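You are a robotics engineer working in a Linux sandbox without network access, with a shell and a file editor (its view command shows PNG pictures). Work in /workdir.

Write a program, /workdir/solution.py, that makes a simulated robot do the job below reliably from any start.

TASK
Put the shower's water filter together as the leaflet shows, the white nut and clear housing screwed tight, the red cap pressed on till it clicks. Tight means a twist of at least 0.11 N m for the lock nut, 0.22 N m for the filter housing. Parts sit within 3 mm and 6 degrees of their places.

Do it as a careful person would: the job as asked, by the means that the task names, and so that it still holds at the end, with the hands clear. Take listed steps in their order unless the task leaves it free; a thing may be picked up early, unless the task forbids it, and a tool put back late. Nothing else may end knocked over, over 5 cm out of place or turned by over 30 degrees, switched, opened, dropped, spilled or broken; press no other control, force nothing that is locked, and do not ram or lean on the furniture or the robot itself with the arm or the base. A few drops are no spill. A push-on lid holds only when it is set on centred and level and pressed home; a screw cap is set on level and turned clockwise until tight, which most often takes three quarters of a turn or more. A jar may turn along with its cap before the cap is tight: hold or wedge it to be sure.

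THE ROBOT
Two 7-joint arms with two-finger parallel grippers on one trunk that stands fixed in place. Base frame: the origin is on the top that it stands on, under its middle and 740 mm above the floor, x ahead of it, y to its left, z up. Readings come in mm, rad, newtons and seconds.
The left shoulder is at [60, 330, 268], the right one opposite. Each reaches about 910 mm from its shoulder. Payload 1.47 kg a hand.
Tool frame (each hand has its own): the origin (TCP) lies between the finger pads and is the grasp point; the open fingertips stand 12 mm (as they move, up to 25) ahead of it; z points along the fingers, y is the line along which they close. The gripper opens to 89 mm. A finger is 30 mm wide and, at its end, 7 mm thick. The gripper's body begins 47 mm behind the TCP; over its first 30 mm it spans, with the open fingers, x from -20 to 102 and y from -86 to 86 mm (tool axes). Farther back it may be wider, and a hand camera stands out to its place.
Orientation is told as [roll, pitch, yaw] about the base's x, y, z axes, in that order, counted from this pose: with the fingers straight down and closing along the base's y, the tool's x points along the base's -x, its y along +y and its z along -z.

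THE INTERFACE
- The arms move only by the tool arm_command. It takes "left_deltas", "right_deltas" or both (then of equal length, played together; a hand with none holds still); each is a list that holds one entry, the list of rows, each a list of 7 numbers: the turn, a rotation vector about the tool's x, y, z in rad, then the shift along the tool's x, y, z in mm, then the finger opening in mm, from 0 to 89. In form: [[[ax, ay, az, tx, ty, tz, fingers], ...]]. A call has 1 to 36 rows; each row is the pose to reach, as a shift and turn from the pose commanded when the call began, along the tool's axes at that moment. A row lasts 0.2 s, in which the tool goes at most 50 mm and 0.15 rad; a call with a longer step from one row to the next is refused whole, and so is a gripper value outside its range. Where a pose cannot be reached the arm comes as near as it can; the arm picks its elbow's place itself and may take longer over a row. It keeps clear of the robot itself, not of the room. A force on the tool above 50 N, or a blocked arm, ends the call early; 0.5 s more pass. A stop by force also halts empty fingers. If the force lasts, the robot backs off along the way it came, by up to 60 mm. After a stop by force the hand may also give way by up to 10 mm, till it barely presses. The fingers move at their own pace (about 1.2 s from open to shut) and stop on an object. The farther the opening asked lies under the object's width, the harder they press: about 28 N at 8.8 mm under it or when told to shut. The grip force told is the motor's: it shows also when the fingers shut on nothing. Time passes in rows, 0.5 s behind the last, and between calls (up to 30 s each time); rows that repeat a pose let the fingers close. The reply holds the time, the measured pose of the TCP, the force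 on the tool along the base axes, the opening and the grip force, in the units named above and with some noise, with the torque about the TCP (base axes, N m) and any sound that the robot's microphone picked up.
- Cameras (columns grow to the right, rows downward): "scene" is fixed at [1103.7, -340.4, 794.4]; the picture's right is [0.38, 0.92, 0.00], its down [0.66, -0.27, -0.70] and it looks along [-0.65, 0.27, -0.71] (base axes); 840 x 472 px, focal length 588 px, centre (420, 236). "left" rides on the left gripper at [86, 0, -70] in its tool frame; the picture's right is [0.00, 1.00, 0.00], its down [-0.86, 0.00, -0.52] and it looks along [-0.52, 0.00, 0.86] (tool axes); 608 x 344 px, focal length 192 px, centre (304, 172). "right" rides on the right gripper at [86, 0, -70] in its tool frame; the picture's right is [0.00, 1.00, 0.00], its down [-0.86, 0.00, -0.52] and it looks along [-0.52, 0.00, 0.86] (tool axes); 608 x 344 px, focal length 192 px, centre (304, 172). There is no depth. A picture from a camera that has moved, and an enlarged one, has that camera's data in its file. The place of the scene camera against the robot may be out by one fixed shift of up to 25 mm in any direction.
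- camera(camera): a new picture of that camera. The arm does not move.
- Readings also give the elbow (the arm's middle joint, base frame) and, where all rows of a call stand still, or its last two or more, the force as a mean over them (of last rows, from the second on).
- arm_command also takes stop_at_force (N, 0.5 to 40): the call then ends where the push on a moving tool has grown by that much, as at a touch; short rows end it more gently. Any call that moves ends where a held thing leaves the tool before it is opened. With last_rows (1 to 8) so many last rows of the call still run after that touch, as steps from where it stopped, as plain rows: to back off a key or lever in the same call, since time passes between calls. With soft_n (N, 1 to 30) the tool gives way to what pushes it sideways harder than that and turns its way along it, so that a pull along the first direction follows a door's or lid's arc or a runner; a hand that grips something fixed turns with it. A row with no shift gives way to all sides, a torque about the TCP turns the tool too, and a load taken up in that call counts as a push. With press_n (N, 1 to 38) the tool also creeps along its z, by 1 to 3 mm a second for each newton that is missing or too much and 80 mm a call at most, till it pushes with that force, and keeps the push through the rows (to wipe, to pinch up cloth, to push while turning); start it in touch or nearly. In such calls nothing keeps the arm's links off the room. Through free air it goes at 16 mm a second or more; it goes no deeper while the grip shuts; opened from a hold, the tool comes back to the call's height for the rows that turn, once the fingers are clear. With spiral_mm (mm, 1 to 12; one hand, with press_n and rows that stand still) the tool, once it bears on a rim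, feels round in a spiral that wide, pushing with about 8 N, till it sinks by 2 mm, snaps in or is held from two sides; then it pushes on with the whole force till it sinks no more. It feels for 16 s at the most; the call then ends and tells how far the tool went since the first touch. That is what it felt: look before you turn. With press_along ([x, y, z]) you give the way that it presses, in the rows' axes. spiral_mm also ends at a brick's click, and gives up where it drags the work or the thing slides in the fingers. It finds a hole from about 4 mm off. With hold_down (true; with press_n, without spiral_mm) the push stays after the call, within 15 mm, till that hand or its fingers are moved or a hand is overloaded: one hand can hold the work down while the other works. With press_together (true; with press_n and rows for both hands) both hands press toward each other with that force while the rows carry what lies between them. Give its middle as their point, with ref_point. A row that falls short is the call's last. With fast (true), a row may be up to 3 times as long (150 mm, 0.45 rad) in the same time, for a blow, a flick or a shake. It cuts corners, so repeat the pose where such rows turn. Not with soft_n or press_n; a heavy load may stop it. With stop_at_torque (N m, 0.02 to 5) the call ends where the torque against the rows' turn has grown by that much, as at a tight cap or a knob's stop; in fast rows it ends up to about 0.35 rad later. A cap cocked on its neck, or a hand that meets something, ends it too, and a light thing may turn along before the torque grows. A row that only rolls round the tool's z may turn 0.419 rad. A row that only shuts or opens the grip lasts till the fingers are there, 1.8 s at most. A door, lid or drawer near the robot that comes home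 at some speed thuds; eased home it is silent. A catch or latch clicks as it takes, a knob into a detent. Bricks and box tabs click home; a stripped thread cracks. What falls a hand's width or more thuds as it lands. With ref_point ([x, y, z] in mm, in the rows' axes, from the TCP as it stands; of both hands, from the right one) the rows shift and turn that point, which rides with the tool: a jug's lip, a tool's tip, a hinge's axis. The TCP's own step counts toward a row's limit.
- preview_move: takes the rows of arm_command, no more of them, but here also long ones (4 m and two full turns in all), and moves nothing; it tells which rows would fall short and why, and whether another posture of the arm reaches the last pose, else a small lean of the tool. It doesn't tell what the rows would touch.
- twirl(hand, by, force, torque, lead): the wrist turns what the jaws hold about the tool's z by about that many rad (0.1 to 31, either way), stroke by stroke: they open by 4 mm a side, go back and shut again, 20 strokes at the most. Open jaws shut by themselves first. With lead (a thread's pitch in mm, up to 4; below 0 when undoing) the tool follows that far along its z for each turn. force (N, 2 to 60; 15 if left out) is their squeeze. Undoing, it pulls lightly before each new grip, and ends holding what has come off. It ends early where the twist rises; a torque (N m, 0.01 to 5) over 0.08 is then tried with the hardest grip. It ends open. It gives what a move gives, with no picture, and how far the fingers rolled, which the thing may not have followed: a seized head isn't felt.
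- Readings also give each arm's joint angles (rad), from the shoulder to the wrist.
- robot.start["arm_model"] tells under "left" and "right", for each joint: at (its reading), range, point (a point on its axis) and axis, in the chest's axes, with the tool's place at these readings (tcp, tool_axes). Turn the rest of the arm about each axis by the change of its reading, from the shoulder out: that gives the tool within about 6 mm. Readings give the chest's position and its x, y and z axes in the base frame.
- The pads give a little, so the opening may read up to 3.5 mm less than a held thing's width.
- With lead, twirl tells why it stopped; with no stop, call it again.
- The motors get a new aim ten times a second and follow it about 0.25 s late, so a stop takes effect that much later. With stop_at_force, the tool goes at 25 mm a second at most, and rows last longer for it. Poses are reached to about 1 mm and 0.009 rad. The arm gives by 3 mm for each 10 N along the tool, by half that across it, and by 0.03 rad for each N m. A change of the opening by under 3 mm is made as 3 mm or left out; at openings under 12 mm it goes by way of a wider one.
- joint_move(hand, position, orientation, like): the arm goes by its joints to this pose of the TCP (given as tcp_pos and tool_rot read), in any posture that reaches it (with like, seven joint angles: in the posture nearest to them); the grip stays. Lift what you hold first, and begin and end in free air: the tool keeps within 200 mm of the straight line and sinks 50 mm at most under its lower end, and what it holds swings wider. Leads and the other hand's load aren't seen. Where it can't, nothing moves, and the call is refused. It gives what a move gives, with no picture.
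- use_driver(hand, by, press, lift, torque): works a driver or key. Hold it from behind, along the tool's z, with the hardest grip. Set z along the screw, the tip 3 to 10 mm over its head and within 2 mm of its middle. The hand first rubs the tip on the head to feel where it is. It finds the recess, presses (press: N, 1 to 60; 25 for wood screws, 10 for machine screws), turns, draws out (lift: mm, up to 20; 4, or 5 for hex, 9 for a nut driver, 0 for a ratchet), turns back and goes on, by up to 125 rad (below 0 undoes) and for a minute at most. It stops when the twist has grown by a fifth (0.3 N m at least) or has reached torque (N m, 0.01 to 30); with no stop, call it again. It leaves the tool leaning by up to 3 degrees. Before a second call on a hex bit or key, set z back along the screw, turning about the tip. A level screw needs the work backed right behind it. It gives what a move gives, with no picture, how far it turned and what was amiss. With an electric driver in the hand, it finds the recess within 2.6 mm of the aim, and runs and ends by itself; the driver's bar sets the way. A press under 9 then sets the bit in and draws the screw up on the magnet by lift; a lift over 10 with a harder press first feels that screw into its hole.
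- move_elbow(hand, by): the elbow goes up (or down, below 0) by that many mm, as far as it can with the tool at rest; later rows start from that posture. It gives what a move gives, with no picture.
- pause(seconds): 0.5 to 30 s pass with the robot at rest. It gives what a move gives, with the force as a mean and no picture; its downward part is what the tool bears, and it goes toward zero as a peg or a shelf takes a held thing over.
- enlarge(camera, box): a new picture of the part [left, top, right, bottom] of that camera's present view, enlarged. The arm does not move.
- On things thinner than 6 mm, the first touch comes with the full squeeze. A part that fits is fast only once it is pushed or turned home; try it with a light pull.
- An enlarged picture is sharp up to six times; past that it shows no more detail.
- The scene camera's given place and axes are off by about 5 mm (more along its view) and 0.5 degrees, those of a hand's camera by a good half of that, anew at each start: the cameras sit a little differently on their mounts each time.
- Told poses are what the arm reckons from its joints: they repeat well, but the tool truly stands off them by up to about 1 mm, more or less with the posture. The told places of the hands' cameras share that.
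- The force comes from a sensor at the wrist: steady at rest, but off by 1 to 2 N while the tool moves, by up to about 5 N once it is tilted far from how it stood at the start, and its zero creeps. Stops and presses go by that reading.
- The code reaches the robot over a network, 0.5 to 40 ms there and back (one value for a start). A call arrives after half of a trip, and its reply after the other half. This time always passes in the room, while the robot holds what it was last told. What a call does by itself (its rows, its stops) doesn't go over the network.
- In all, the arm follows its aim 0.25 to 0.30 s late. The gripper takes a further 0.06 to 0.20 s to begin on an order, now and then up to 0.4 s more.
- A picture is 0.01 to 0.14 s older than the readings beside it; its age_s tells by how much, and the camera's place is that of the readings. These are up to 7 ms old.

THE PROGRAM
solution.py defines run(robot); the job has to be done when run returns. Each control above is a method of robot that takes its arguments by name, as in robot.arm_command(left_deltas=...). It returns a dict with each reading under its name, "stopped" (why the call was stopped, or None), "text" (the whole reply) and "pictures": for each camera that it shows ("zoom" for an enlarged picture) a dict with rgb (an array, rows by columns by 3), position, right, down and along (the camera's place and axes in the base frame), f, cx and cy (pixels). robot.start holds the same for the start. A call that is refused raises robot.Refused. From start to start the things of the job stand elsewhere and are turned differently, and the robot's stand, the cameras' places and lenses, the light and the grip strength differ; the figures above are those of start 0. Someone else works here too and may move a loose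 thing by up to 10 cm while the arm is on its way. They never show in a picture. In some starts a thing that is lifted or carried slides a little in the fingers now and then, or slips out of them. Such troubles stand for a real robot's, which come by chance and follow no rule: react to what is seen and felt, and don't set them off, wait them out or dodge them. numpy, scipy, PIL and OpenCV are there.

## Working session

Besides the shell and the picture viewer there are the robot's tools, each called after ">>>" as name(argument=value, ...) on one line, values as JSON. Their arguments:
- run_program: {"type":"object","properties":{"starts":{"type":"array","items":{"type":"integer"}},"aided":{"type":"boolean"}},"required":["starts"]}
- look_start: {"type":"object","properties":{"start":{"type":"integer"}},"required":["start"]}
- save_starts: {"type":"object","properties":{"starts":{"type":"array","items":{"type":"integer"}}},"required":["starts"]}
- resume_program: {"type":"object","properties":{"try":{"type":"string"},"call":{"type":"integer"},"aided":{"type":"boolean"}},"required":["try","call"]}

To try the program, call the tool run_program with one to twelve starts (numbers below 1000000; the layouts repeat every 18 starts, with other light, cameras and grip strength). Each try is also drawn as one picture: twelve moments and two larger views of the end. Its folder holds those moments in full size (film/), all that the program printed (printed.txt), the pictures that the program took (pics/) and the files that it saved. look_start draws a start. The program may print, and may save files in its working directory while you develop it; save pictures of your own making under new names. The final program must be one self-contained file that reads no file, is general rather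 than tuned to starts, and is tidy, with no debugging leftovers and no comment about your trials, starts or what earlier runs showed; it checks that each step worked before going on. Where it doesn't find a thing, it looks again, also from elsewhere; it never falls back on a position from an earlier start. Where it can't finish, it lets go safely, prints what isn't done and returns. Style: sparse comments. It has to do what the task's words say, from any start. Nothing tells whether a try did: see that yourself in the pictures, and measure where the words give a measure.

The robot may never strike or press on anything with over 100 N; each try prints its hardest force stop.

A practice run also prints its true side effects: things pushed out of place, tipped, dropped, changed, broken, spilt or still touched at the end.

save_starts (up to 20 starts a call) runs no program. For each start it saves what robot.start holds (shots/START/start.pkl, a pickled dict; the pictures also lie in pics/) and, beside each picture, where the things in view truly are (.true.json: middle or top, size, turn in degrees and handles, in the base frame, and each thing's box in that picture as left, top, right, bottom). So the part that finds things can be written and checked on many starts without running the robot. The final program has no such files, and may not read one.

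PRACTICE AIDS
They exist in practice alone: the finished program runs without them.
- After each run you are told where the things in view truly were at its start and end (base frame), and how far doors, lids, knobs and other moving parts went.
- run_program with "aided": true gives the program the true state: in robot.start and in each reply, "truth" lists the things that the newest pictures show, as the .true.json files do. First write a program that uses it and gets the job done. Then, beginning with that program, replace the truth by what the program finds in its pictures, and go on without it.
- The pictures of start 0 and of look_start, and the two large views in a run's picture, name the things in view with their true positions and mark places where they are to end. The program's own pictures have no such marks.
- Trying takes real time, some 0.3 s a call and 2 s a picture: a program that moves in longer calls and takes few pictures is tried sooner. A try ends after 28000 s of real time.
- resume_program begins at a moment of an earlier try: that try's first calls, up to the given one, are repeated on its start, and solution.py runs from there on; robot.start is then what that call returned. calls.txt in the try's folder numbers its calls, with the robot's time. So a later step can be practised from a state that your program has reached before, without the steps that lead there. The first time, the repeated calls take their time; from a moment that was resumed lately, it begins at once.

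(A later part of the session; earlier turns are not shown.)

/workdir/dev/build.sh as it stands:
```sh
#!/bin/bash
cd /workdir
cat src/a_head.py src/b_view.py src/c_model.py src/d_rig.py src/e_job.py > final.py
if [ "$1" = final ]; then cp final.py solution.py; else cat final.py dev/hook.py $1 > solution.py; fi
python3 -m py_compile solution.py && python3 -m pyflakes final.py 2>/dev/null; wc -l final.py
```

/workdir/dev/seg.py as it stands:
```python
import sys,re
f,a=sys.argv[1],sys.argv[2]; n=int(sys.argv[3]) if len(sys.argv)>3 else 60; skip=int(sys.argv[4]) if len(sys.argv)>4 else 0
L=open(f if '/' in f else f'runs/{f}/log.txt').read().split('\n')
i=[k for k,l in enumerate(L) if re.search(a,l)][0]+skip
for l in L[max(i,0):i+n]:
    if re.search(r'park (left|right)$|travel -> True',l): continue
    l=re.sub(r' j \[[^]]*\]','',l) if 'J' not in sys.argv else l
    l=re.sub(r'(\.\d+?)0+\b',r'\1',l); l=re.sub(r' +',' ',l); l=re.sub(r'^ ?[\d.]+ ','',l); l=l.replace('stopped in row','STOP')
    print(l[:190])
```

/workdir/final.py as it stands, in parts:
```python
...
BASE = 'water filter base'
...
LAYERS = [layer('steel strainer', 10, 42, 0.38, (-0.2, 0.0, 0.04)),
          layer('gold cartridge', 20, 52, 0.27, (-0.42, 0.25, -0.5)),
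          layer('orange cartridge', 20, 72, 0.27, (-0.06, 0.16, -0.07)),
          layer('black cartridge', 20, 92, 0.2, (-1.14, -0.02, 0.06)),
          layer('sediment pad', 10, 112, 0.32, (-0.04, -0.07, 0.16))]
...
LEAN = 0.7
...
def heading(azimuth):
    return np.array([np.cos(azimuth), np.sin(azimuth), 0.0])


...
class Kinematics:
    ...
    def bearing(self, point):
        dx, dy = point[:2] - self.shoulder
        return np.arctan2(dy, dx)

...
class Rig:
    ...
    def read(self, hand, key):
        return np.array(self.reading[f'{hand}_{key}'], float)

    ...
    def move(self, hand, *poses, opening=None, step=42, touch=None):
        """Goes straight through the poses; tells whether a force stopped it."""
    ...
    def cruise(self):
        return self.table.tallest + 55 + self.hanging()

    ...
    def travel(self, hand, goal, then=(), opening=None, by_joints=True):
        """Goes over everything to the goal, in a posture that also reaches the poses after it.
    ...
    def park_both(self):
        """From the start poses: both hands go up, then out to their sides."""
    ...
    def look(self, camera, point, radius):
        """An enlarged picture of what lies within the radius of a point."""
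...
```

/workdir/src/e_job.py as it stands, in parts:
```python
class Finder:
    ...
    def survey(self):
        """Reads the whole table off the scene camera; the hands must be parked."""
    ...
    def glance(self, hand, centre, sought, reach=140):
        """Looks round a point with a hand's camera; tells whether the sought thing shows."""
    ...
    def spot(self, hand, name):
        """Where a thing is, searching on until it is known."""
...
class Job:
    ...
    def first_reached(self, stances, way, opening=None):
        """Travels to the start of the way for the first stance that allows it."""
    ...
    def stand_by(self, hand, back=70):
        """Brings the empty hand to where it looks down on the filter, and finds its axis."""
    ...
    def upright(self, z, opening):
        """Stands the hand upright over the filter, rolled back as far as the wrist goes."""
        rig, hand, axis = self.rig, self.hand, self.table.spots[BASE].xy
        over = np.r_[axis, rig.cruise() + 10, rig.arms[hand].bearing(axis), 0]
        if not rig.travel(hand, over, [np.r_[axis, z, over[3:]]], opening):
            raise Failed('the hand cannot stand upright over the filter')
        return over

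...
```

>>> run_program(starts=[10,13,48,47,56,71,40,41,42,45], aided=true)

```text
start 10: the program ran to its end; ended at 569 s after 407 calls; force stops 0; side effects: none; picture: runs/027_start10/film.png
truly, at the start (base frame, mm): water filter base middle [490.0, -181.0, 69.0], turned -45.0 degrees; sealing ring middle [656.0, -214.0, 14.0], turned 89.0 degrees; steel strainer middle [336.0, -175.0, 9.0], turned 77.0 degrees; gold cartridge middle [204.0, -247.0, 14.0], turned -15.0 degrees; orange cartridge middle [263.0, -157.0, 14.0], turned 77.0 degrees; black cartridge middle [318.0, -253.0, 14.0], turned 77.0 degrees; sediment pad middle [115.0, -105.0, 5.0], turned -86.0 degrees; lock nut middle [632.0, -132.0, 12.0], turned 89.0 degrees; filter housing middle [768.0, -159.0, 73.0], turned 89.0 degrees; dust cap middle [695.0, -133.0, 12.0], turned 89.0 degrees; filter leaflet middle [632.0, 80.0, 133.0], turned 3.0 degrees; filter layer tray middle [254.0, -196.0, 7.0], turned -13.0 degrees; small red t-shirt middle [296.0, 146.0, 11.0], its own corners (two of the hem, then the upper outer ends) [[269.0, 255.0, 12.0], [343.0, 255.0, 8.0], [362.0, 176.0, 9.0], [231.0, 174.0, 11.0]], the middle of its top edge [291.0, 258.0, 8.0], 27% lying open; filter housing tray middle [706.0, -178.0, 7.0], turned -1.0 degrees
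truly, at the end (base frame, mm): water filter base middle [493.0, -184.0, 69.0], turned 75.0 degrees; sealing ring middle [492.0, -184.0, 27.0], turned -157.0 degrees; steel strainer middle [493.0, -183.0, 47.0], turned -172.0 degrees; gold cartridge middle [493.0, -183.0, 62.0], turned -133.0 degrees; orange cartridge middle [493.0, -183.0, 82.0], turned -169.0 degrees; black cartridge middle [493.0, -183.0, 102.0], turned -168.0 degrees; sediment pad middle [493.0, -183.0, 117.0], turned 3.0 degrees; lock nut middle [493.0, -184.0, 130.0], turned -167.0 degrees; filter housing middle [493.0, -184.0, 99.0], turned 148.0 degrees; dust cap middle [493.0, -184.0, 163.0], turned 89.0 degrees
The lock nut took a twist of 0.19 N m.
Trying again: the filter housing would not go on.
The filter housing took a twist of 0.35 N m.
The filter is put together.
t 569.1 real 1086 cpu 18

start 13: the program ran to its end; ended at 530 s after 370 calls; force stops 0; side effects: none; picture: runs/027_start13/film.png
truly, at the start (base frame, mm): water filter base middle [507.0, -177.0, 69.0], turned -39.0 degrees; sealing ring middle [656.0, -206.0, 14.0], turned 93.0 degrees; steel strainer middle [330.0, -139.0, 9.0], turned 89.0 degrees; gold cartridge middle [210.0, -204.0, 14.0], turned -3.0 degrees; orange cartridge middle [255.0, -137.0, 14.0], turned 89.0 degrees; black cartridge middle [329.0, -219.0, 14.0], turned 89.0 degrees; sediment pad middle [160.0, -115.0, 9.0], turned -104.0 degrees; lock nut middle [627.0, -127.0, 12.0], turned 93.0 degrees; filter housing middle [765.0, -144.0, 73.0], turned 93.0 degrees; dust cap middle [690.0, -123.0, 12.0], turned 93.0 degrees; filter leaflet middle [671.0, 143.0, 133.0], turned -11.0 degrees; small red t-shirt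 middle [296.0, 146.0, 11.0], its own corners (two of the hem, then the upper outer ends) [[269.0, 255.0, 12.0], [343.0, 255.0, 8.0], [362.0, 176.0, 9.0], [231.0, 174.0, 11.0]], the middle of its top edge [291.0, 258.0, 8.0], 27% lying open; filter layer tray middle [254.0, -177.0, 7.0], turned -1.0 degrees
truly, at the end (base frame, mm): water filter base middle [518.0, -173.0, 69.0], turned 84.0 degrees; sealing ring middle [517.0, -173.0, 27.0], turned -141.0 degrees; steel strainer middle [518.0, -174.0, 47.0], turned -156.0 degrees; gold cartridge middle [518.0, -174.0, 62.0], turned 111.0 degrees; orange cartridge middle [518.0, -174.0, 82.0], turned -152.0 degrees; black cartridge middle [518.0, -174.0, 102.0], turned -153.0 degrees; sediment pad middle [518.0, -174.0, 117.0], turned 8.0 degrees; lock nut middle [518.0, -173.0, 130.0], turned -163.0 degrees; filter housing middle [518.0, -173.0, 99.0], turned 123.0 degrees; dust cap middle [518.0, -173.0, 163.0], turned 90.0 degrees
Trying again: the sediment pad lay too near the rim of a tray and was slid clear.
Trying again: the sediment pad lay too near the rim of a tray and was slid clear.
The lock nut took a twist of 0.18 N m.
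The filter housing took a twist of 0.35 N m.
The filter is put together.
t 530.2 real 984 cpu 18

start 48: the program ran to its end; ended at 408 s after 340 calls; force stops 0; side effects: none; picture: runs/027_start48/film.png
truly, at the start (base frame, mm): water filter base middle [519.0, 157.0, 69.0], turned -169.0 degrees; sealing ring middle [566.0, 310.0, 14.0], turned 180.0 degrees; steel strainer middle [490.0, -25.0, 9.0], turned -180.0 degrees; gold cartridge middle [586.0, -103.0, 14.0], turned -55.0 degrees; orange cartridge middle [490.0, -100.0, 14.0], turned -180.0 degrees; black cartridge middle [570.0, -25.0, 14.0], turned -180.0 degrees; sediment pad middle [422.0, -209.0, 5.0], turned 8.0 degrees; lock nut middle [485.0, 285.0, 12.0], turned 180.0 degrees; filter housing middle [510.0, 422.0, 73.0], turned 180.0 degrees; dust cap middle [485.0, 348.0, 12.0], turned 180.0 degrees; filter leaflet middle [259.0, 278.0, 133.0], turned 80.0 degrees; filter layer tray middle [530.0, -100.0, 7.0], turned 90.0 degrees; small red t-shirt middle [204.0, -54.0, 11.0], its own corners (two of the hem, then the upper outer ends) [[95.0, -81.0, 12.0], [95.0, -7.0, 8.0], [174.0, 12.0, 9.0], [176.0, -119.0, 11.0]], the middle of its top edge [92.0, -59.0, 8.0], 27% lying open; filter housing tray middle [530.0, 360.0, 7.0], turned 90.0 degrees
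truly, at the end (base frame, mm): water filter base middle [521.0, 158.0, 69.0], turned -169.0 degrees; sealing ring middle [521.0, 157.0, 27.0], turned -165.0 degrees; steel strainer middle [522.0, 158.0, 47.0], turned -173.0 degrees; gold cartridge middle [522.0, 159.0, 62.0], turned -30.0 degrees; orange cartridge middle [522.0, 158.0, 82.0], turned -169.0 degrees; black cartridge middle [522.0, 158.0, 102.0], turned -169.0 degrees; sediment pad middle [522.0, 158.0, 117.0], turned 20.0 degrees; lock nut middle [391.0, 53.0, 14.0], turned 172.0 degrees; filter housing middle [510.0, 422.0, 73.0], turned 180.0 degrees; dust cap middle [485.0, 348.0, 12.0], turned 180.0 degrees; filter leaflet middle [262.0, 275.0, 133.0], turned 79.0 degrees
Trying again: the steel strainer is no longer under the hand.
Trying again: the fingers met something at the lock nut.
Trying again: the fingers met something at the lock nut.
Trying again: the lock nut does not show on the filter.
Stopped: the lock nut is nowhere to be seen. Not done: lock nut, filter housing, dust cap
t 407.7 real 687 cpu 46

start 47: the program ran to its end; ended at 181 s after 140 calls; force stops 0; side effects: none; picture: runs/027_start47/film.png
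truly, at the start (base frame, mm): water filter base middle [486.0, -119.0, 69.0], turned -137.0 degrees; sealing ring middle [656.0, -187.0, 14.0], turned 84.0 degrees; steel strainer middle [325.0, -140.0, 9.0], turned 90.0 degrees; gold cartridge middle [238.0, -240.0, 14.0], turned -120.0 degrees; orange cartridge middle [250.0, -140.0, 14.0], turned 90.0 degrees; black cartridge middle [325.0, -220.0, 14.0], turned 90.0 degrees; sediment pad middle [175.0, -140.0, 9.0], turned 90.0 degrees; lock nut middle [640.0, -103.0, 12.0], turned 84.0 degrees; filter housing middle [773.0, -143.0, 73.0], turned 84.0 degrees; dust cap middle [702.0, -110.0, 12.0], turned 84.0 degrees; small red t-shirt middle [296.0, 146.0, 11.0], its own corners (two of the hem, then the upper outer ends) [[269.0, 255.0, 12.0], [343.0, 255.0, 8.0], [362.0, 176.0, 9.0], [231.0, 174.0, 11.0]], the middle of its top edge [291.0, 258.0, 8.0], 27% lying open; filter leaflet middle [734.0, 140.0, 133.0], turned 13.0 degrees; filter layer tray middle [250.0, -180.0, 7.0], turned 0.0 degrees; filter housing tray middle [709.0, -156.0, 7.0], turned -6.0 degrees
truly, at the end (base frame, mm): water filter base middle [487.0, -122.0, 69.0], turned -137.0 degrees; sealing ring middle [486.0, -122.0, 27.0], turned 80.0 degrees; steel strainer middle [488.0, -122.0, 47.0], turned 82.0 degrees; gold cartridge middle [301.0, -240.0, 25.0], turned -50.0 degrees; orange cartridge middle [250.0, -140.0, 14.0], turned 90.0 degrees; black cartridge middle [327.0, -216.0, 14.0], turned 89.0 degrees; sediment pad middle [175.0, -140.0, 9.0], turned 90.0 degrees; lock nut middle [640.0, -103.0, 12.0], turned 84.0 degrees; filter housing middle [773.0, -143.0, 73.0], turned 84.0 degrees; dust cap middle [702.0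, -110.0, 12.0], turned 84.0 degrees
Trying again: the gold cartridge slipped out of the fingers.
Stopped: the gold cartridge is nowhere to be seen. Not done: gold cartridge, orange cartridge, black cartridge, sediment pad, lock nut, filter housing, dust cap
t 181.3 real 314 cpu 31

start 56: the program ran to its end; ended at 488 s after 354 calls; force stops 0; side effects: none; picture: runs/027_start56/film.png
truly, at the start (base frame, mm): water filter base middle [460.0, -3.0, 69.0], turned -50.0 degrees; sealing ring middle [551.0, 208.0, 14.0], turned 176.0 degrees; steel strainer middle [490.0, -125.0, 9.0], turned 180.0 degrees; gold cartridge middle [570.0, -216.0, 14.0], turned -9.0 degrees; orange cartridge middle [490.0, -200.0, 14.0], turned 180.0 degrees; black cartridge middle [570.0, -125.0, 14.0], turned 180.0 degrees; sediment pad middle [636.0, -292.0, 5.0], turned 132.0 degrees; lock nut middle [469.0, 189.0, 12.0], turned 176.0 degrees; filter housing middle [503.0, 324.0, 73.0], turned 176.0 degrees; dust cap middle [473.0, 252.0, 12.0], turned 176.0 degrees; filter leaflet middle [246.0, 164.0, 133.0], turned 92.0 degrees; filter housing tray middle [519.0, 260.0, 7.0], turned 86.0 degrees; small red t-shirt middle [204.0, -154.0, 11.0], its own corners (two of the hem, then the upper outer ends) [[95.0, -181.0, 12.0], [95.0, -107.0, 8.0], [174.0, -88.0, 9.0], [176.0, -219.0, 11.0]], the middle of its top edge [92.0, -159.0, 8.0], 27% lying open; filter layer tray middle [530.0, -200.0, 7.0], turned 90.0 degrees
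truly, at the end (base frame, mm): water filter base middle [468.0, -3.0, 69.0], turned 104.0 degrees; sealing ring middle [468.0, -2.0, 27.0], turned -36.0 degrees; steel strainer middle [467.0, -3.0, 47.0], turned -29.0 degrees; gold cartridge middle [467.0, -3.0, 62.0], turned 143.0 degrees; orange cartridge middle [468.0, -3.0, 82.0], turned -30.0 degrees; black cartridge middle [468.0, -3.0, 102.0], turned -30.0 degrees; sediment pad middle [468.0, -3.0, 117.0], turned -4.0 degrees; lock nut middle [468.0, -3.0, 130.0], turned -50.0 degrees; filter housing middle [468.0, -3.0, 99.0], turned -119.0 degrees; dust cap middle [468.0, -3.0, 163.0], turned 164.0 degrees
Trying again: the gold cartridge is no longer under the hand.
The lock nut took a twist of 0.19 N m.
The filter housing took a twist of 0.37 N m.
The filter is put together.
t 488.4 real 899 cpu 18

start 71: the program ran to its end; ended at 576 s after 411 calls; force stops 0; side effects: none; picture: runs/027_start71/film.png
truly, at the start (base frame, mm): water filter base middle [533.0, -20.0, 69.0], turned 98.0 degrees; sealing ring middle [566.0, 210.0, 14.0], turned 180.0 degrees; steel strainer middle [473.0, -123.0, 9.0], turned -179.0 degrees; gold cartridge middle [509.0, -263.0, 14.0], turned 54.0 degrees; orange cartridge middle [474.0, -198.0, 14.0], turned -179.0 degrees; black cartridge middle [553.0, -122.0, 14.0], turned -179.0 degrees; sediment pad middle [638.0, -331.0, 5.0], turned 152.0 degrees; lock nut middle [485.0, 185.0, 12.0], turned 180.0 degrees; filter housing middle [510.0, 322.0, 73.0], turned 180.0 degrees; dust cap middle [485.0, 248.0, 12.0], turned 180.0 degrees; filter leaflet middle [249.0, 165.0, 133.0], turned 95.0 degrees; filter housing tray middle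 [530.0, 260.0, 7.0], turned 90.0 degrees; filter layer tray middle [514.0, -198.0, 7.0], turned 91.0 degrees; small red t-shirt middle [204.0, -154.0, 11.0], its own corners (two of the hem, then the upper outer ends) [[95.0, -181.0, 12.0], [95.0, -107.0, 8.0], [174.0, -88.0, 9.0], [176.0, -219.0, 11.0]], the middle of its top edge [92.0, -159.0, 8.0], 27% lying open
truly, at the end (base frame, mm): water filter base middle [569.0, -5.0, 69.0], turned -110.0 degrees; sealing ring middle [568.0, -5.0, 27.0], turned -148.0 degrees; steel strainer middle [569.0, -5.0, 47.0], turned 172.0 degrees; gold cartridge middle [569.0, -5.0, 62.0], turned -134.0 degrees; orange cartridge middle [569.0, -5.0, 82.0], turned -34.0 degrees; black cartridge middle [569.0, -5.0, 102.0], turned -35.0 degrees; sediment pad middle [568.0, -4.0, 117.0], turned -42.0 degrees; lock nut middle [569.0, -5.0, 130.0], turned -85.0 degrees; filter housing middle [569.0, -5.0, 99.0], turned -138.0 degrees; dust cap middle [569.0, -5.0, 163.0], turned 179.0 degrees
Trying again: the steel strainer does not show on the filter.
The lock nut took a twist of 0.18 N m.
The filter housing took a twist of 0.36 N m.
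The filter is put together.
t 576.4 real 1085 cpu 22

start 40: the program ran to its end; ended at 484 s after 348 calls; force stops 0; side effects: none; picture: runs/027_start40/film.png
truly, at the start (base frame, mm): water filter base middle [462.0, -177.0, 69.0], turned -150.0 degrees; sealing ring middle [660.0, -216.0, 14.0], turned 90.0 degrees; steel strainer middle [339.0, -188.0, 9.0], turned 81.0 degrees; gold cartridge middle [180.0, -72.0, 10.0], turned -96.0 degrees; orange cartridge middle [265.0, -176.0, 14.0], turned 81.0 degrees; black cartridge middle [326.0, -267.0, 14.0], turned 81.0 degrees; sediment pad middle [191.0, -164.0, 9.0], turned 81.0 degrees; lock nut middle [635.0, -135.0, 12.0], turned 90.0 degrees; filter housing middle [772.0, -160.0, 73.0], turned 90.0 degrees; dust cap middle [698.0, -135.0, 12.0], turned 90.0 degrees; filter leaflet middle [658.0, 125.0, 133.0], turned 3.0 degrees; small red t-shirt middle [296.0, 146.0, 11.0], its own corners (two of the hem, then the upper outer ends) [[269.0, 255.0, 12.0], [343.0, 255.0, 8.0], [362.0, 176.0, 9.0], [231.0, 174.0, 11.0]], the middle of its top edge [291.0, 258.0, 8.0], 27% lying open; filter layer tray middle [258.0, -216.0, 7.0], turned -9.0 degrees
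truly, at the end (base frame, mm): water filter base middle [476.0, -165.0, 69.0], turned -63.0 degrees; sealing ring middle [476.0, -165.0, 27.0], turned 178.0 degrees; steel strainer middle [477.0, -164.0, 47.0], turned 165.0 degrees; gold cartridge middle [477.0, -164.0, 62.0], turned -5.0 degrees; orange cartridge middle [477.0, -164.0, 82.0], turned 164.0 degrees; black cartridge middle [477.0, -164.0, 102.0], turned 163.0 degrees; sediment pad middle [477.0, -165.0, 117.0], turned 156.0 degrees; lock nut middle [476.0, -165.0, 130.0], turned 162.0 degrees; filter housing middle [476.0, -165.0, 99.0], turned 122.0 degrees; dust cap middle [476.0, -165.0, 163.0], turned 88.0 degrees
The lock nut took a twist of 0.19 N m.
The filter housing took a twist of 0.36 N m.
The filter is put together.
t 483.8 real 976 cpu 18

start 41: the program ran to its end; ended at 503 s after 336 calls; force stops 0; side effects: none; picture: runs/027_start41/film.png
truly, at the start (base frame, mm): water filter base middle [440.0, -154.0, 69.0], turned -131.0 degrees; sealing ring middle [653.0, -204.0, 14.0], turned 93.0 degrees; steel strainer middle [325.0, -140.0, 9.0], turned 90.0 degrees; gold cartridge middle [165.0, -72.0, 10.0], turned 114.0 degrees; orange cartridge middle [250.0, -140.0, 14.0], turned 90.0 degrees; black cartridge middle [325.0, -220.0, 14.0], turned 90.0 degrees; sediment pad middle [175.0, -193.0, 9.0], turned -56.0 degrees; lock nut middle [624.0, -124.0, 12.0], turned 93.0 degrees; filter housing middle [762.0, -143.0, 73.0], turned 93.0 degrees; dust cap middle [687.0, -121.0, 12.0], turned 93.0 degrees; small red t-shirt middle [296.0, 146.0, 11.0], its own corners (two of the hem, then the upper outer ends) [[269.0, 255.0, 12.0], [343.0,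 255.0, 8.0], [362.0, 176.0, 9.0], [231.0, 174.0, 11.0]], the middle of its top edge [291.0, 258.0, 8.0], 27% lying open; filter leaflet middle [671.0, 128.0, 133.0], turned -16.0 degrees; filter layer tray middle [250.0, -180.0, 7.0], turned 0.0 degrees
truly, at the end (base frame, mm): water filter base middle [444.0, -154.0, 69.0], turned 127.0 degrees; sealing ring middle [444.0, -155.0, 27.0], turned -9.0 degrees; steel strainer middle [444.0, -155.0, 47.0], turned 82.0 degrees; gold cartridge middle [444.0, -155.0, 62.0], turned 10.0 degrees; orange cartridge middle [444.0, -154.0, 82.0], turned -15.0 degrees; black cartridge middle [444.0, -154.0, 102.0], turned -16.0 degrees; sediment pad middle [444.0, -155.0, 117.0], turned -163.0 degrees; lock nut middle [444.0, -154.0, 130.0], turned -24.0 degrees; filter housing middle [444.0, -154.0, 99.0], turned 155.0 degrees; dust cap middle [444.0, -154.0, 163.0], turned 95.0 degrees
The lock nut took a twist of 0.19 N m.
The filter housing took a twist of 0.31 N m.
The filter is put together.
t 502.6 real 1038 cpu 18

start 42: the program ran to its end; ended at 493 s after 349 calls; force stops 0; side effects: none; picture: runs/027_start42/film.png
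truly, at the start (base frame, mm): water filter base middle [485.0, -145.0, 69.0], turned 95.0 degrees; sealing ring middle [651.0, -209.0, 14.0], turned 90.0 degrees; steel strainer middle [326.0, -138.0, 9.0], turned 91.0 degrees; gold cartridge middle [197.0, -210.0, 14.0], turned 81.0 degrees; orange cartridge middle [251.0, -139.0, 14.0], turned 91.0 degrees; black cartridge middle [327.0, -218.0, 14.0], turned 91.0 degrees; sediment pad middle [176.0, -140.0, 9.0], turned 91.0 degrees; lock nut middle [627.0, -127.0, 12.0], turned 90.0 degrees; filter housing middle [763.0, -153.0, 73.0], turned 90.0 degrees; dust cap middle [690.0, -128.0, 12.0], turned 90.0 degrees; filter leaflet middle [708.0, 145.0, 133.0], turned -6.0 degrees; small red t-shirt middle [296.0, 146.0, 11.0], its own corners (two of the hem, then the upper outer ends) [[269.0, 255.0, 12.0], [343.0, 255.0, 8.0], [362.0, 176.0, 9.0], [231.0, 174.0, 11.0]], the middle of its top edge [291.0, 258.0, 8.0], 27% lying open; filter layer tray middle [251.0, -179.0, 7.0], turned 1.0 degrees; filter housing tray middle [701.0, -173.0, 7.0], turned 0.0 degrees
truly, at the end (base frame, mm): water filter base middle [488.0, -140.0, 69.0], turned -93.0 degrees; sealing ring middle [487.0, -140.0, 27.0], turned -86.0 degrees; steel strainer middle [487.0, -140.0, 47.0], turned -102.0 degrees; gold cartridge middle [488.0, -140.0, 62.0], turned -126.0 degrees; orange cartridge middle [488.0, -140.0, 82.0], turned -96.0 degrees; black cartridge middle [488.0, -140.0, 102.0], turned -103.0 degrees; sediment pad middle [488.0, -140.0, 117.0], turned -118.0 degrees; lock nut middle [488.0, -140.0, 130.0], turned -112.0 degrees; filter housing middle [488.0, -140.0, 99.0], turned 164.0 degrees; dust cap middle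 [488.0, -140.0, 163.0], turned 87.0 degrees
Trying again: too few views of the base could be reached.
The lock nut took a twist of 0.18 N m.
The filter housing took a twist of 0.37 N m.
The filter is put together.
t 493.4 real 901 cpu 18

start 45: the program ran to its end; ended at 369 s after 277 calls; force stops 0; side effects: none; picture: runs/027_start45/film.png
truly, at the start (base frame, mm): water filter base middle [489.0, -164.0, 69.0], turned -176.0 degrees; sealing ring middle [652.0, -206.0, 14.0], turned 89.0 degrees; steel strainer middle [330.0, -160.0, 9.0], turned 86.0 degrees; gold cartridge middle [195.0, -236.0, 14.0], turned -7.0 degrees; orange cartridge middle [255.0, -154.0, 14.0], turned 86.0 degrees; black cartridge middle [324.0, -239.0, 14.0], turned 86.0 degrees; sediment pad middle [180.0, -149.0, 9.0], turned 86.0 degrees; lock nut middle [628.0, -125.0, 12.0], turned 89.0 degrees; filter housing middle [765.0, -152.0, 73.0], turned 89.0 degrees; dust cap middle [691.0, -126.0, 12.0], turned 89.0 degrees; small red t-shirt middle [296.0, 146.0, 11.0], its own corners (two of the hem, then the upper outer ends) [[269.0, 255.0, 12.0], [343.0, 255.0, 8.0], [362.0, 176.0, 9.0], [231.0, 174.0, 11.0]], the middle of its top edge [291.0, 258.0, 8.0], 27% lying open; filter layer tray middle [252.0, -194.0, 7.0], turned -4.0 degrees; filter leaflet middle [710.0, 125.0, 133.0], turned -5.0 degrees; filter housing tray middle [703.0, -171.0, 7.0], turned -1.0 degrees
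truly, at the end (base frame, mm): water filter base middle [500.0, -141.0, 69.0], turned -55.0 degrees; sealing ring middle [495.0, -141.0, 45.0], turned 165.0 degrees; steel strainer middle [501.0, -140.0, 52.0], turned -171.0 degrees; gold cartridge middle [501.0, -141.0, 67.0], turned 82.0 degrees; orange cartridge middle [501.0, -140.0, 87.0], turned 134.0 degrees; black cartridge middle [500.0, -141.0, 107.0], turned 118.0 degrees; sediment pad middle [500.0, -141.0, 122.0], turned 10.0 degrees; lock nut middle [500.0, -141.0, 135.0], turned 24.0 degrees; filter housing middle [765.0, -152.0, 73.0], turned 89.0 degrees; dust cap middle [691.0, -126.0, 12.0], turned 89.0 degrees
Trying again: the fingers did not close well on the sealing ring.
Trying again: the fingers did not close well on the sealing ring.
The lock nut took a twist of 0.18 N m.
Stopped: the lock nut is tight but 5 mm off its seat. Not done: lock nut, filter housing, dust cap
t 369.0 real 761 cpu 19
```

```bash
cd /workdir; python3 dev/seg.py 027_start45 "pick seal" 130 | grep -v "  \. pic" | cut -c1-190 | sed -n '/<- approach/,$p' | grep -v "pickings\|first_reached\|glance\|find ->" | head -78
```

```text
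#24 <- approach St(1.3,r,0.53,-1)
#25 . arm r 8 {stop_at_f:5} [662.4,-226.1,69.6] F [0.1,0.0,0.0] M -0.03 w 15.6 
#26 . pic 9 {camera:right, box:[184,172,360,271]} 
#26 truth sealing ring [652.0,-206.0,14.0] [11.0,17.0] tilt 0
#26 fit [654.0, -201.0] [[24.1,7],[28.7,7]] 8 -> [[652.4, -203.2],0.382]
#26 fit [654.0, -201.0] [[24.1,14],[28.7,14]] 8 -> [[654.9, -207.2],0.36]
#27 . arm r 1 [662.0,-229.0,44.7] F [0.1,0.0,0.1] M -0.03 w 15.6 
#28 . arm r 3 {stop_at_f:3} [662.1,-227.6,33.3] F [0.5,0.6,0.9] M -0.01 w 15.9 
#29 . arm r 1 [662.6,-226.6,36.8] F [-0.9,2.2,7.3] M -0.16 w 8.8 
#29 !! pick Retry('the fingers did not close well on the sealing ring')
#29 put_back
#30 . arm r 1 [662.5,-226.2,37.2] F [-0.2,-0.4,0.2] M 0.0 w 20.8 
#31 . arm r 5 [662.8,-226.4,200.5] F [0.1,0.1,0.0] M -0.02 w 20.8 
#31 pick sealing ring
#31 approach sealing ring
#33 . arm r 12 [636.0,-257.3,205.5] F [-0.3,0.1,0.0] M -0.04 w 88.8 
#34 . pic 10 {camera:right, box:[150,85,495,280]} 
#34 truth sealing ring [653.0,-203.0,14.0] [11.0,17.0] tilt 0
#36 . arm r 3 [629.9,-207.5,204.5] F [0.0,-0.2,0.0] M -0.03 w 15.6 
#36 <- approach St(1.4,r,1.76,1)
#37 . arm r 8 {stop_at_f:5} [629.5,-208.0,69.4] F [-0.7,0.1,0.0] M -0.08 w 15.6 
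#38 . pic 11 {camera:right, box:[247,172,424,272]} 
#38 truth sealing ring [653.0,-203.0,14.0] [11.0,17.0] tilt 0
#38 fit [654.4, -198.2] [[24.1,7],[28.7,7]] 8 -> [[659.8, -200.4],0.36]
#38 fit [654.4, -198.2] [[24.1,14],[28.7,14]] 8 -> [[655.8, -200.0],0.357]
#39 . arm r 1 [634.3,-210.1,45.1] F [-0.2,0.1,-0.4] M -0.03 w 15.6 
#40 . arm r 4 {stop_at_f:3} [634.6,-210.3,33.1] F [-0.1,-0.5,1.1] M -0.04 w 15.6 
#41 . arm r 1 [634.6,-210.4,32.8] F [-0.7,-0.1,2.7] M 0.0 w 6.8 
#41 !! pick Retry('the fingers did not close well on the sealing ring')
#41 put_back
#42 . arm r 1 [635.4,-209.5,32.8] F [1.0,0.6,2.6] M -0.02 w 18.8 
#43 . arm r 6 [635.3,-210.7,204.5] F [-0.3,-0.1,0.2] M -0.04 w 18.8 
#43 pick sealing ring
#43 approach sealing ring
#45 . arm r 5 [618.6,-237.6,205.1] F [0.2,-0.2,0.1] M 0.01 w 88.8 
#46 . pic 12 {camera:right, box:[150,86,495,281]} 
#46 truth sealing ring [659.0,-200.0,14.0] [11.0,17.0] tilt 0
#48 . arm r 3 [634.6,-193.3,204.8] F [0.1,-0.2,0.0] M -0.01 w 15.9 
#48 <- approach St(1.6,r,1.23,1)
#49 . arm r 8 {stop_at_f:5} [635.0,-193.3,69.0] F [0.4,0.3,0.1] M 0.0 w 15.9 
#50 . pic 13 {camera:right, box:[247,173,423,273]} 
#50 truth sealing ring [659.0,-200.0,14.0] [11.0,17.0] tilt 0
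#50 fit [660.8, -197.4] [[24.1,7],[28.7,7]] 8 -> [[665.7, -200.8],0.353]
#50 fit [660.8, -197.4] [[24.1,14],[28.7,14]] 8 -> [[662.7, -198.7],0.385]
#51 . arm r 1 [636.0,-194.4,51.7] F [0.0,-0.4,0.3] M -0.04 w 15.9 
#52 . arm r 3 {stop_at_f:3} [636.5,-194.1,39.9] F [0.0,-0.2,0.4] M -0.02 w 15.9 
#53 . arm r 1 [636.4,-194.2,39.9] F [-0.1,0.0,0.4] M -0.02 w 4.8 
#53 place sealing ring
#53 carry sealing ring
#55 . arm r 12 [391.8,-182.2,173.9] F [0.2,0.0,0.3] M -0.01 w 4.8 
#55 measure_axis
#56 . pic 14 {camera:right, box:[245,89,413,184]} 
#56 truth water filter base [489.0,-164.0,69.0] [0.0,137.0] tilt 0
#56 fit [486.52, -161.78] [[33.7,5],[28.4,23],[23.6,41.6],[5.3,137]] 10 -> [[492.42, -164.78],0.296]
#56 fit [492.42, -164.78] [[5.3,137]] 1.6 -> [[493.92, -165.48],0.702]
```

```bash
cd /workdir; python3 dev/seg.py 027_start45 "calibrate" 34 | grep -v "  \. pic" | cut -c1-170; tail -1 runs/027_start45/log.txt; python3 dev/seg.py 027_start45 "measure_hold seal" 26 | cut -c1-170; for s in 10 13 48 47 56 71 40 41 42; do tail -1 runs/027_start$s/log.txt; done
```

```text
#5 calibrate right
#5 stand_by right
#7 . arm r 13 [546.0,-168.5,205.2] F [-0.5,0.7,0.7] M 0.08 w 88.8 
#7 first_reached -> St(1.0,r,-3.14,0)
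#7 glance right [476.0, -168.0] water filter base
#8 . pic 5 {camera:right, box:[134,72,475,265]} 
#8 truth water filter base [489.0,-164.0,69.0] [0.0,137.0] tilt 0
#8 find -> {water fil:[[488.0, -164.0],0.249], filter ho:[[410.0, -161.0],0.113]}
#8 <- glance True
#8 <- stand_by [488.0, -164.0]
#10 . arm r 1 [557.8,-164.7,205.6] F [-0.5,-0.4,0.3] M 0.0 w 88.8 
#11 . pic 6 {camera:right, box:[221,115,388,210]} 
#11 truth water filter base [489.0,-164.0,69.0] [0.0,137.0] tilt 0
#11 fit [488.0, -164.0] [[33.7,5],[28.4,23],[23.6,41.6],[5.3,137]] 8 -> [[488.2, -165.5],0.341]
#11 fit [488.2, -165.5] [[5.3,137]] 2.4 -> [[487.5, -165.3],0.687]
#11 fit [488.2, -165.5] [[33.7,5]] 2.4 -> [[487.9, -164.3],0.485]
#13 . arm r 5 [506.0,-155.6,204.6] F [-0.1,0.1,0.3] M 0.07 w 88.8 
#14 . pic 7 {camera:right, box:[216,155,389,253]} 
#14 truth water filter base [489.0,-164.0,69.0] [0.0,137.0] tilt 0
#14 fit [488.0, -164.0] [[33.7,5],[28.4,23],[23.6,41.6],[5.3,137]] 8 -> [[489.3, -164.3],0.339]
#14 fit [489.3, -164.3] [[5.3,137]] 2.4 -> [[489.5, -164.6],0.567]
#14 fit [489.3, -164.3] [[33.7,5]] 2.4 -> [[488.9, -162.7],0.477]
#15 . preview right hand would fall short: row 1 (row 1: joint 7 at its end (1 is at the shoulder); short by 30.0 mm and 0.157 rad; no clear posture reaches the last pose
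#16 . preview right hand would fall short: row 1, 2, 3 (row 1: the arm is stretched; short by 36.0 mm and 0.0 rad; no clear posture reaches the last pose from here; it do
#16 travel -> False
#17 . preview right hand would fall short: row 2 (row 2: joint 7 at its end (1 is at the shoulder); short by 6.0 mm and 0.052 rad; another posture of the arm reaches the 
#18 . preview right hand would fall short: row 1, 2, 3, 4 (row 1: the arm is stretched; short by 36.0 mm and 0.0 rad; another posture of the arm reaches the last pose)
#18 travel -> False
#19 . preview right hand would fall short: row 2, 3, 4 (row 2: joint 7 at its end (1 is at the shoulder); short by 48.0 mm and 0.541 rad; another posture of the arm reach
 369.0 #277 mount {right:[-0.21, 4.96, 2.43, 4.89, 1.07, 7.87]}
#56 measure_hold sealing ring
#57 . pic 15 {camera:right, box:[237,168,449,288]} 
#57 truth sealing ring [410.0,-203.0,150.0] [145.0,156.0] tilt 5
#57 fit [408.38, -203.13, 144.93] [[24.1,149.931],[28.7,149.931]] 9 -> [[414.18, -207.23],0.347]
#57 lower sealing ring [493.92, -165.48] 0.498
#58 . arm r 4 [472.5,-140.2,171.8] F [0.0,0.4,0.4] M -0.06 w 4.8 
#59 . arm r 1 [471.3,-140.2,172.3] F [0.0,0.1,0.3] M -0.03 w 4.8 
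#60 . arm r 19 {stop_at_f:3} [471.5,-139.4,81.8] F [0.1,-0.1,-0.1] M -0.02 w 4.8 
#61 . arm r 4 {stop_at_f:3} [471.4,-140.7,76.0] F [0.4,0.0,-0.1] M -0.01 w 4.8 
#62 . arm r 1 {stop_at_f:3} [471.7,-141.1,73.7] F [0.2,-0.1,0.3] M -0.01 w 4.8 
#63 . arm r 5 {stop_at_f:3} [472.0,-139.7,70.0] F [0.5,-0.3,-0.1] M 0.02 w 4.8 STOP 5 (right hand): the force on the tool changed by as much as was asked; the 
#63 <- lower True
#64 . arm r 1 [471.4,-140.6,70.0] F [0.6,-0.2,0.4] M 0.03 w 14.0 
#65 . arm r 5 [471.3,-140.6,205.3] F [0.2,-0.7,0.3] M 0.02 w 14.0 
#65 sits sealing ring
#67 . arm r 3 [449.3,-189.1,204.8] F [0.4,-0.1,0.1] M 0.0 w 60.0 
#68 . pic 16 {camera:right, box:[254,154,354,211]} 
#68 truth water filter base [491.0,-170.0,69.0] [0.0,137.0] tilt 0
#68 truth sealing ring [492.0,-165.0,38.0] [19.0,57.0] tilt 24
#68 fit [493.92, -165.48] [[24.1,27],[28.7,27]] 8 -> [[496.42, -164.68],0.391]
#68 <- sits True
#68 fit steel strainer
#68 pick steel strainer
#68 approach steel strainer
#68 pickings -> [St(1.8,r,1.93,0),St(1.9,r,2.11,0),St(1.9,r,1.76,0),St(2.1,r,1.58,0)..48]
 569.1 #407 mount {right:[2.09, 0.56, 0.49, -4.09, -8.25, 1.21]}
 530.2 #370 mount {right:[0.7, 0.06, -2.43, 3.6, 0.95, 2.51]}
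 407.7 #340 mount {right:[-1.47, 4.98, 1.43, -3.61, 5.98, 2.19], left:[3.35, -0.69, -3.17, 1.14, 5.05, 1.46]}
 181.3 #140 mount {right:[-3.18, -1.26, -4.13, 4.99, 2.58, 1.06]}
 488.4 #354 mount {right:[-2.74, -0.82, 3.71, 0.3, 5.08, -0.36]}
 576.4 #411 mount {right:[3.98, 0.62, -5.13, 0.42, -2.56, 2.36], left:[-0.92, 0.32, 0.88, 11.3, -1.49, -0.03]}
 483.8 #348 mount {right:[0.24, 0.71, -0.17, -1.82, 0.14, 0.89]}
 502.6 #334 mount {right:[0.74, -2.65, -5.26, 0.08, -2.22, 1.39]}
 493.4 #349 mount {right:[1.52, -0.45, -3.16, 3.07, -0.65, -1.88]}
```

```bash
cd /workdir; python3 dev/seg.py 027_start45 "calibrate" 48 | grep -v "  \. pic" | cut -c1-170 | sed -n '/#19/,$p' | head -14; cat > dev/acc.py <<'E'
import sys,re,glob,numpy as np
for d in sorted(sum((glob.glob(f'/workdir/runs/{a}*') for a in sys.argv[1:]),[])):
    L=open(d+'/log.txt').read().split('\n'); A=[];P=[]; nv=[]
    num=lambda s:list(map(float,re.findall(r'-?\d+\.?\d*',s)))
    for k,l in enumerate(L):
        if '<- measure_axis' in l:
            t=[x for x in L[k-12:k] if 'truth water' in x]
            if t: A.append(np.array(num(l.split('measure_axis')[1]))-num(t[-1].split('base')[1])[:2])
        if re.search(r' calibrate \w+$',l):
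            j=k; n=0
            while not re.search(r'pickings|first_reached.*St|!!',L[j]) or j<k+8: n+='[[33.7,5]] 2.4' in L[j].replace('00',''); j+=1
            nv.append(n)
    A=np.array(A)
    if len(A): print(d[-11:],nv,'axis err mean',np.round(A.mean(0),1),'max',np.round(np.linalg.norm(A,axis=1).max(),1),L[-2].split('mount')[1])
E
python3 dev/acc.py 025 026 027
```

```text
#19 . preview right hand would fall short: row 2, 3, 4 (row 2: joint 7 at its end (1 is at the shoulder); short by 48.0 mm and 0.541 rad; another posture of the arm reach
#21 . arm r 36 [625.4,-262.0,206.0] F [0.0,0.4,0.2] M -0.01 w 88.8 
#21 first_reached -> St(3.0,r,1.76,1)
#21 glance right [642.0, -208.0] sealing ring
#22 . pic 8 {camera:right, box:[149,85,493,280]} 
#22 truth sealing ring [652.0,-206.0,14.0] [11.0,17.0] tilt 0
#22 find -> {lock nut:[[630.0, -120.0],0.653], dust cap:[[693.0, -122.0],0.476], sealing r:[[654.0, -201.0],0.361], filter ho:[[770.0, -148.0],0.167]}
#22 <- glance True
#22 pickings -> [St(1.3,r,0.53,-1),St(1.4,r,1.76,1),St(1.5,r,0.71,-1),St(1.5,r,1.93,1)..5]
#24 . arm r 11 [663.4,-226.0,204.1] F [-0.1,-0.2,0.0] M -0.01 w 15.6 
#24 first_reached -> St(1.3,r,0.53,-1)
#24 <- approach St(1.3,r,0.53,-1)
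/025_start0 [3] axis err mean [ 0.2 -0.7] max 1.2  {right:[4.05, -1.96, -4.37, -5.47, 0.18, 1.31]}
025_start17 [0, 4] axis err mean [ 0.5 -0. ] max 1.4  {right:[0.58, -0.91, 0.51, -0.35, -5.19, 3.04], left:[5.46, -0.69, 0.73, 2.14, -6.85, 3.87]}
/025_start4 [3] axis err mean [-1.2 -0.6] max 3.1  {right:[-3.45, 2.44, 0.94, 2.18, 3.47, -2.21]}
/025_start5 [4] axis err mean [0.8 1.8] max 2.5  {right:[0.43, 0.02, -1.35, -3.55, 0.38, -9.72]}
/025_start6 [0] axis err mean [ 0.5 -1.6] max 6.3  {right:[-0.35, 1.28, -0.49, 3.29, -2.51, 4.88]}
/025_start7 [0] axis err mean [-0.5  1. ] max 2.0  {right:[1.36, 0.32, 2.27, 5.41, 6.44, 2.96]}
/025_start8 [0] axis err mean [0.5 0.6] max 1.5  {right:[2.71, 1.7, -1.37, 3.09, 0.92, -0.16]}
/025_start9 [0] axis err mean [0.5 1.7] max 2.5  {right:[1.95, -0.27, -2.54, -0.95, 2.62, -1.99]}
026_start10 [3] axis err mean [-0.7 -0.9] max 1.5  {right:[0.9, -0.15, 0.67, -6.94, -12.57, 12.09]}
026_start11 [0] axis err mean [0.  1.4] max 2.4  {right:[-3.11, 0.93, 1.52, 2.01, 3.59, 0.87]}
026_start13 [0] axis err mean [ 0.9 -0.6] max 1.6  {right:[0.64, -0.25, -2.0, 2.74, 1.92, 1.73]}
026_start14 [0] axis err mean [1.6 0.6] max 2.7  {right:[3.98, 1.79, -7.17, -0.74, 0.69, 0.36]}
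026_start15 [3] axis err mean [0.  0.4] max 1.1  {right:[1.09, 0.01, -1.61, -1.44, 1.84, 1.03]}
026_start16 [2] axis err mean [ 0.1 -0.4] max 2.1  {right:[-3.49, 1.12, -1.9, 1.26, 1.82, -1.0]}
026_start37 [0] axis err mean [0.4 0. ] max 0.8  {right:[-3.58, -1.16, 3.01, -0.13, -3.58, 0.02]}
/026_start6 [0] axis err mean [-0.6 -0.8] max 2.3  {right:[-1.47, 0.16, -0.35, -5.1, -2.47, 16.3]}
/026_start7 [0] axis err mean [-0.5  0.7] max 1.6  {right:[1.46, -0.06, 2.01, 4.27, 3.74, 7.87]}
027_start10 [3] axis err mean [-0.3  0.6] max 1.9  {right:[2.09, 0.56, 0.49, -4.09, -8.25, 1.21]}
027_start13 [0] axis err mean [ 1.3 -0.7] max 2.1  {right:[0.7, 0.06, -2.43, 3.6, 0.95, 2.51]}
027_start40 [3] axis err mean [ 0.2 -0.4] max 0.8  {right:[0.24, 0.71, -0.17, -1.82, 0.14, 0.89]}
027_start41 [3] axis err mean [0.5 0.2] max 1.9  {right:[0.74, -2.65, -5.26, 0.08, -2.22, 1.39]}
027_start42 [1, 0] axis err mean [-0.   1.5] max 2.3  {right:[1.52, -0.45, -3.16, 3.07, -0.65, -1.88]}
027_start45 [2] axis err mean [1.4 3.5] max 5.1  {right:[-0.21, 4.96, 2.43, 4.89, 1.07, 7.87]}
027_start47 [2] axis err mean [ 0.8 -1. ] max 1.8  {right:[-3.18, -1.26, -4.13, 4.99, 2.58, 1.06]}
027_start48 [3, 4] axis err mean [ 1.4 -3.8] max 11.3  {right:[-1.47, 4.98, 1.43, -3.61, 5.98, 2.19], left:[3.35, -0.69, -3.17, 1.14, 5.05, 1.46]}
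027_start56 [0] axis err mean [ 0.2 -0.6] max 1.1  {right:[-2.74, -0.82, 3.71, 0.3, 5.08, -0.36]}
027_start71 [0, 4] axis err mean [-0.1  0.1] max 3.0  {right:[3.98, 0.62, -5.13, 0.42, -2.56, 2.36], left:[-0.92, 0.32, 0.88, 11.3, -1.49, -0.03]}
```

```bash
cd /workdir; cat > dev/x2.py <<'E'

def _DEV(job):
    rig = job.rig
    rig.park_both(); job.finder.survey()
    axis = job.finder.spot(None, BASE)
    hand = 'right' if axis[1] < 50 else 'left'
    axis = job.stand_by(hand)
    rig.look(hand, np.r_[axis, 75], 60)
    pose = job.upright(rig.cruise(), 89)
    middle = rig.pose(hand)[3] + rig.read(hand, 'joint angles')[6]
    for roll, back, across, up in ((2.2, 0, 0, 0), (0.7, 40, 0, 50), (-0.8, 0, 40, 0), (-2.2, -25, -25, 50), (-1.0, 0, -40, -30), (0.9, 30, 30, -30)):
        az = middle + roll
        xy = axis - (back * heading(az) + across * heading(az + np.pi / 2))[:2]
        rig.move(hand, rig.pose(hand), np.r_[xy, rig.cruise() + up, rig.pose(hand)[3] + (az - rig.pose(hand)[3] + 3.0) % (2 * np.pi) - 3.0, 0])
        rig.look(hand, np.r_[axis, 75], 60)
    b = rig.arms[hand].bearing(axis)
    for az in (b - 1.3, b, b + 1.3):
        if rig.travel(hand, np.r_[axis - 75 * heading(az)[:2], 178, az, LEAN], by_joints=False):
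            rig.look(hand, np.r_[axis, 82], 52)
    for part in (LAYERS[2], LAYERS[3]):
        xy = job.table.spots[part.name].xy
        for turn in (-0.7, 0.7):
            az = rig.arms[hand].bearing(xy) + turn
            if rig.travel(hand, np.r_[xy, 205, az, LEAN], by_joints=False) and job.finder.glance(hand, xy, part.name):
                xy = job.table.spots[part.name].xy
                rig.move(hand, np.r_[xy, 80, az, LEAN])
                rig.look(hand, np.r_[xy, 24], 33)
                rig.move(hand, np.r_[xy, 205, az, LEAN])
E
dev/build.sh dev/x2.py
```

```text
1175 final.py
```

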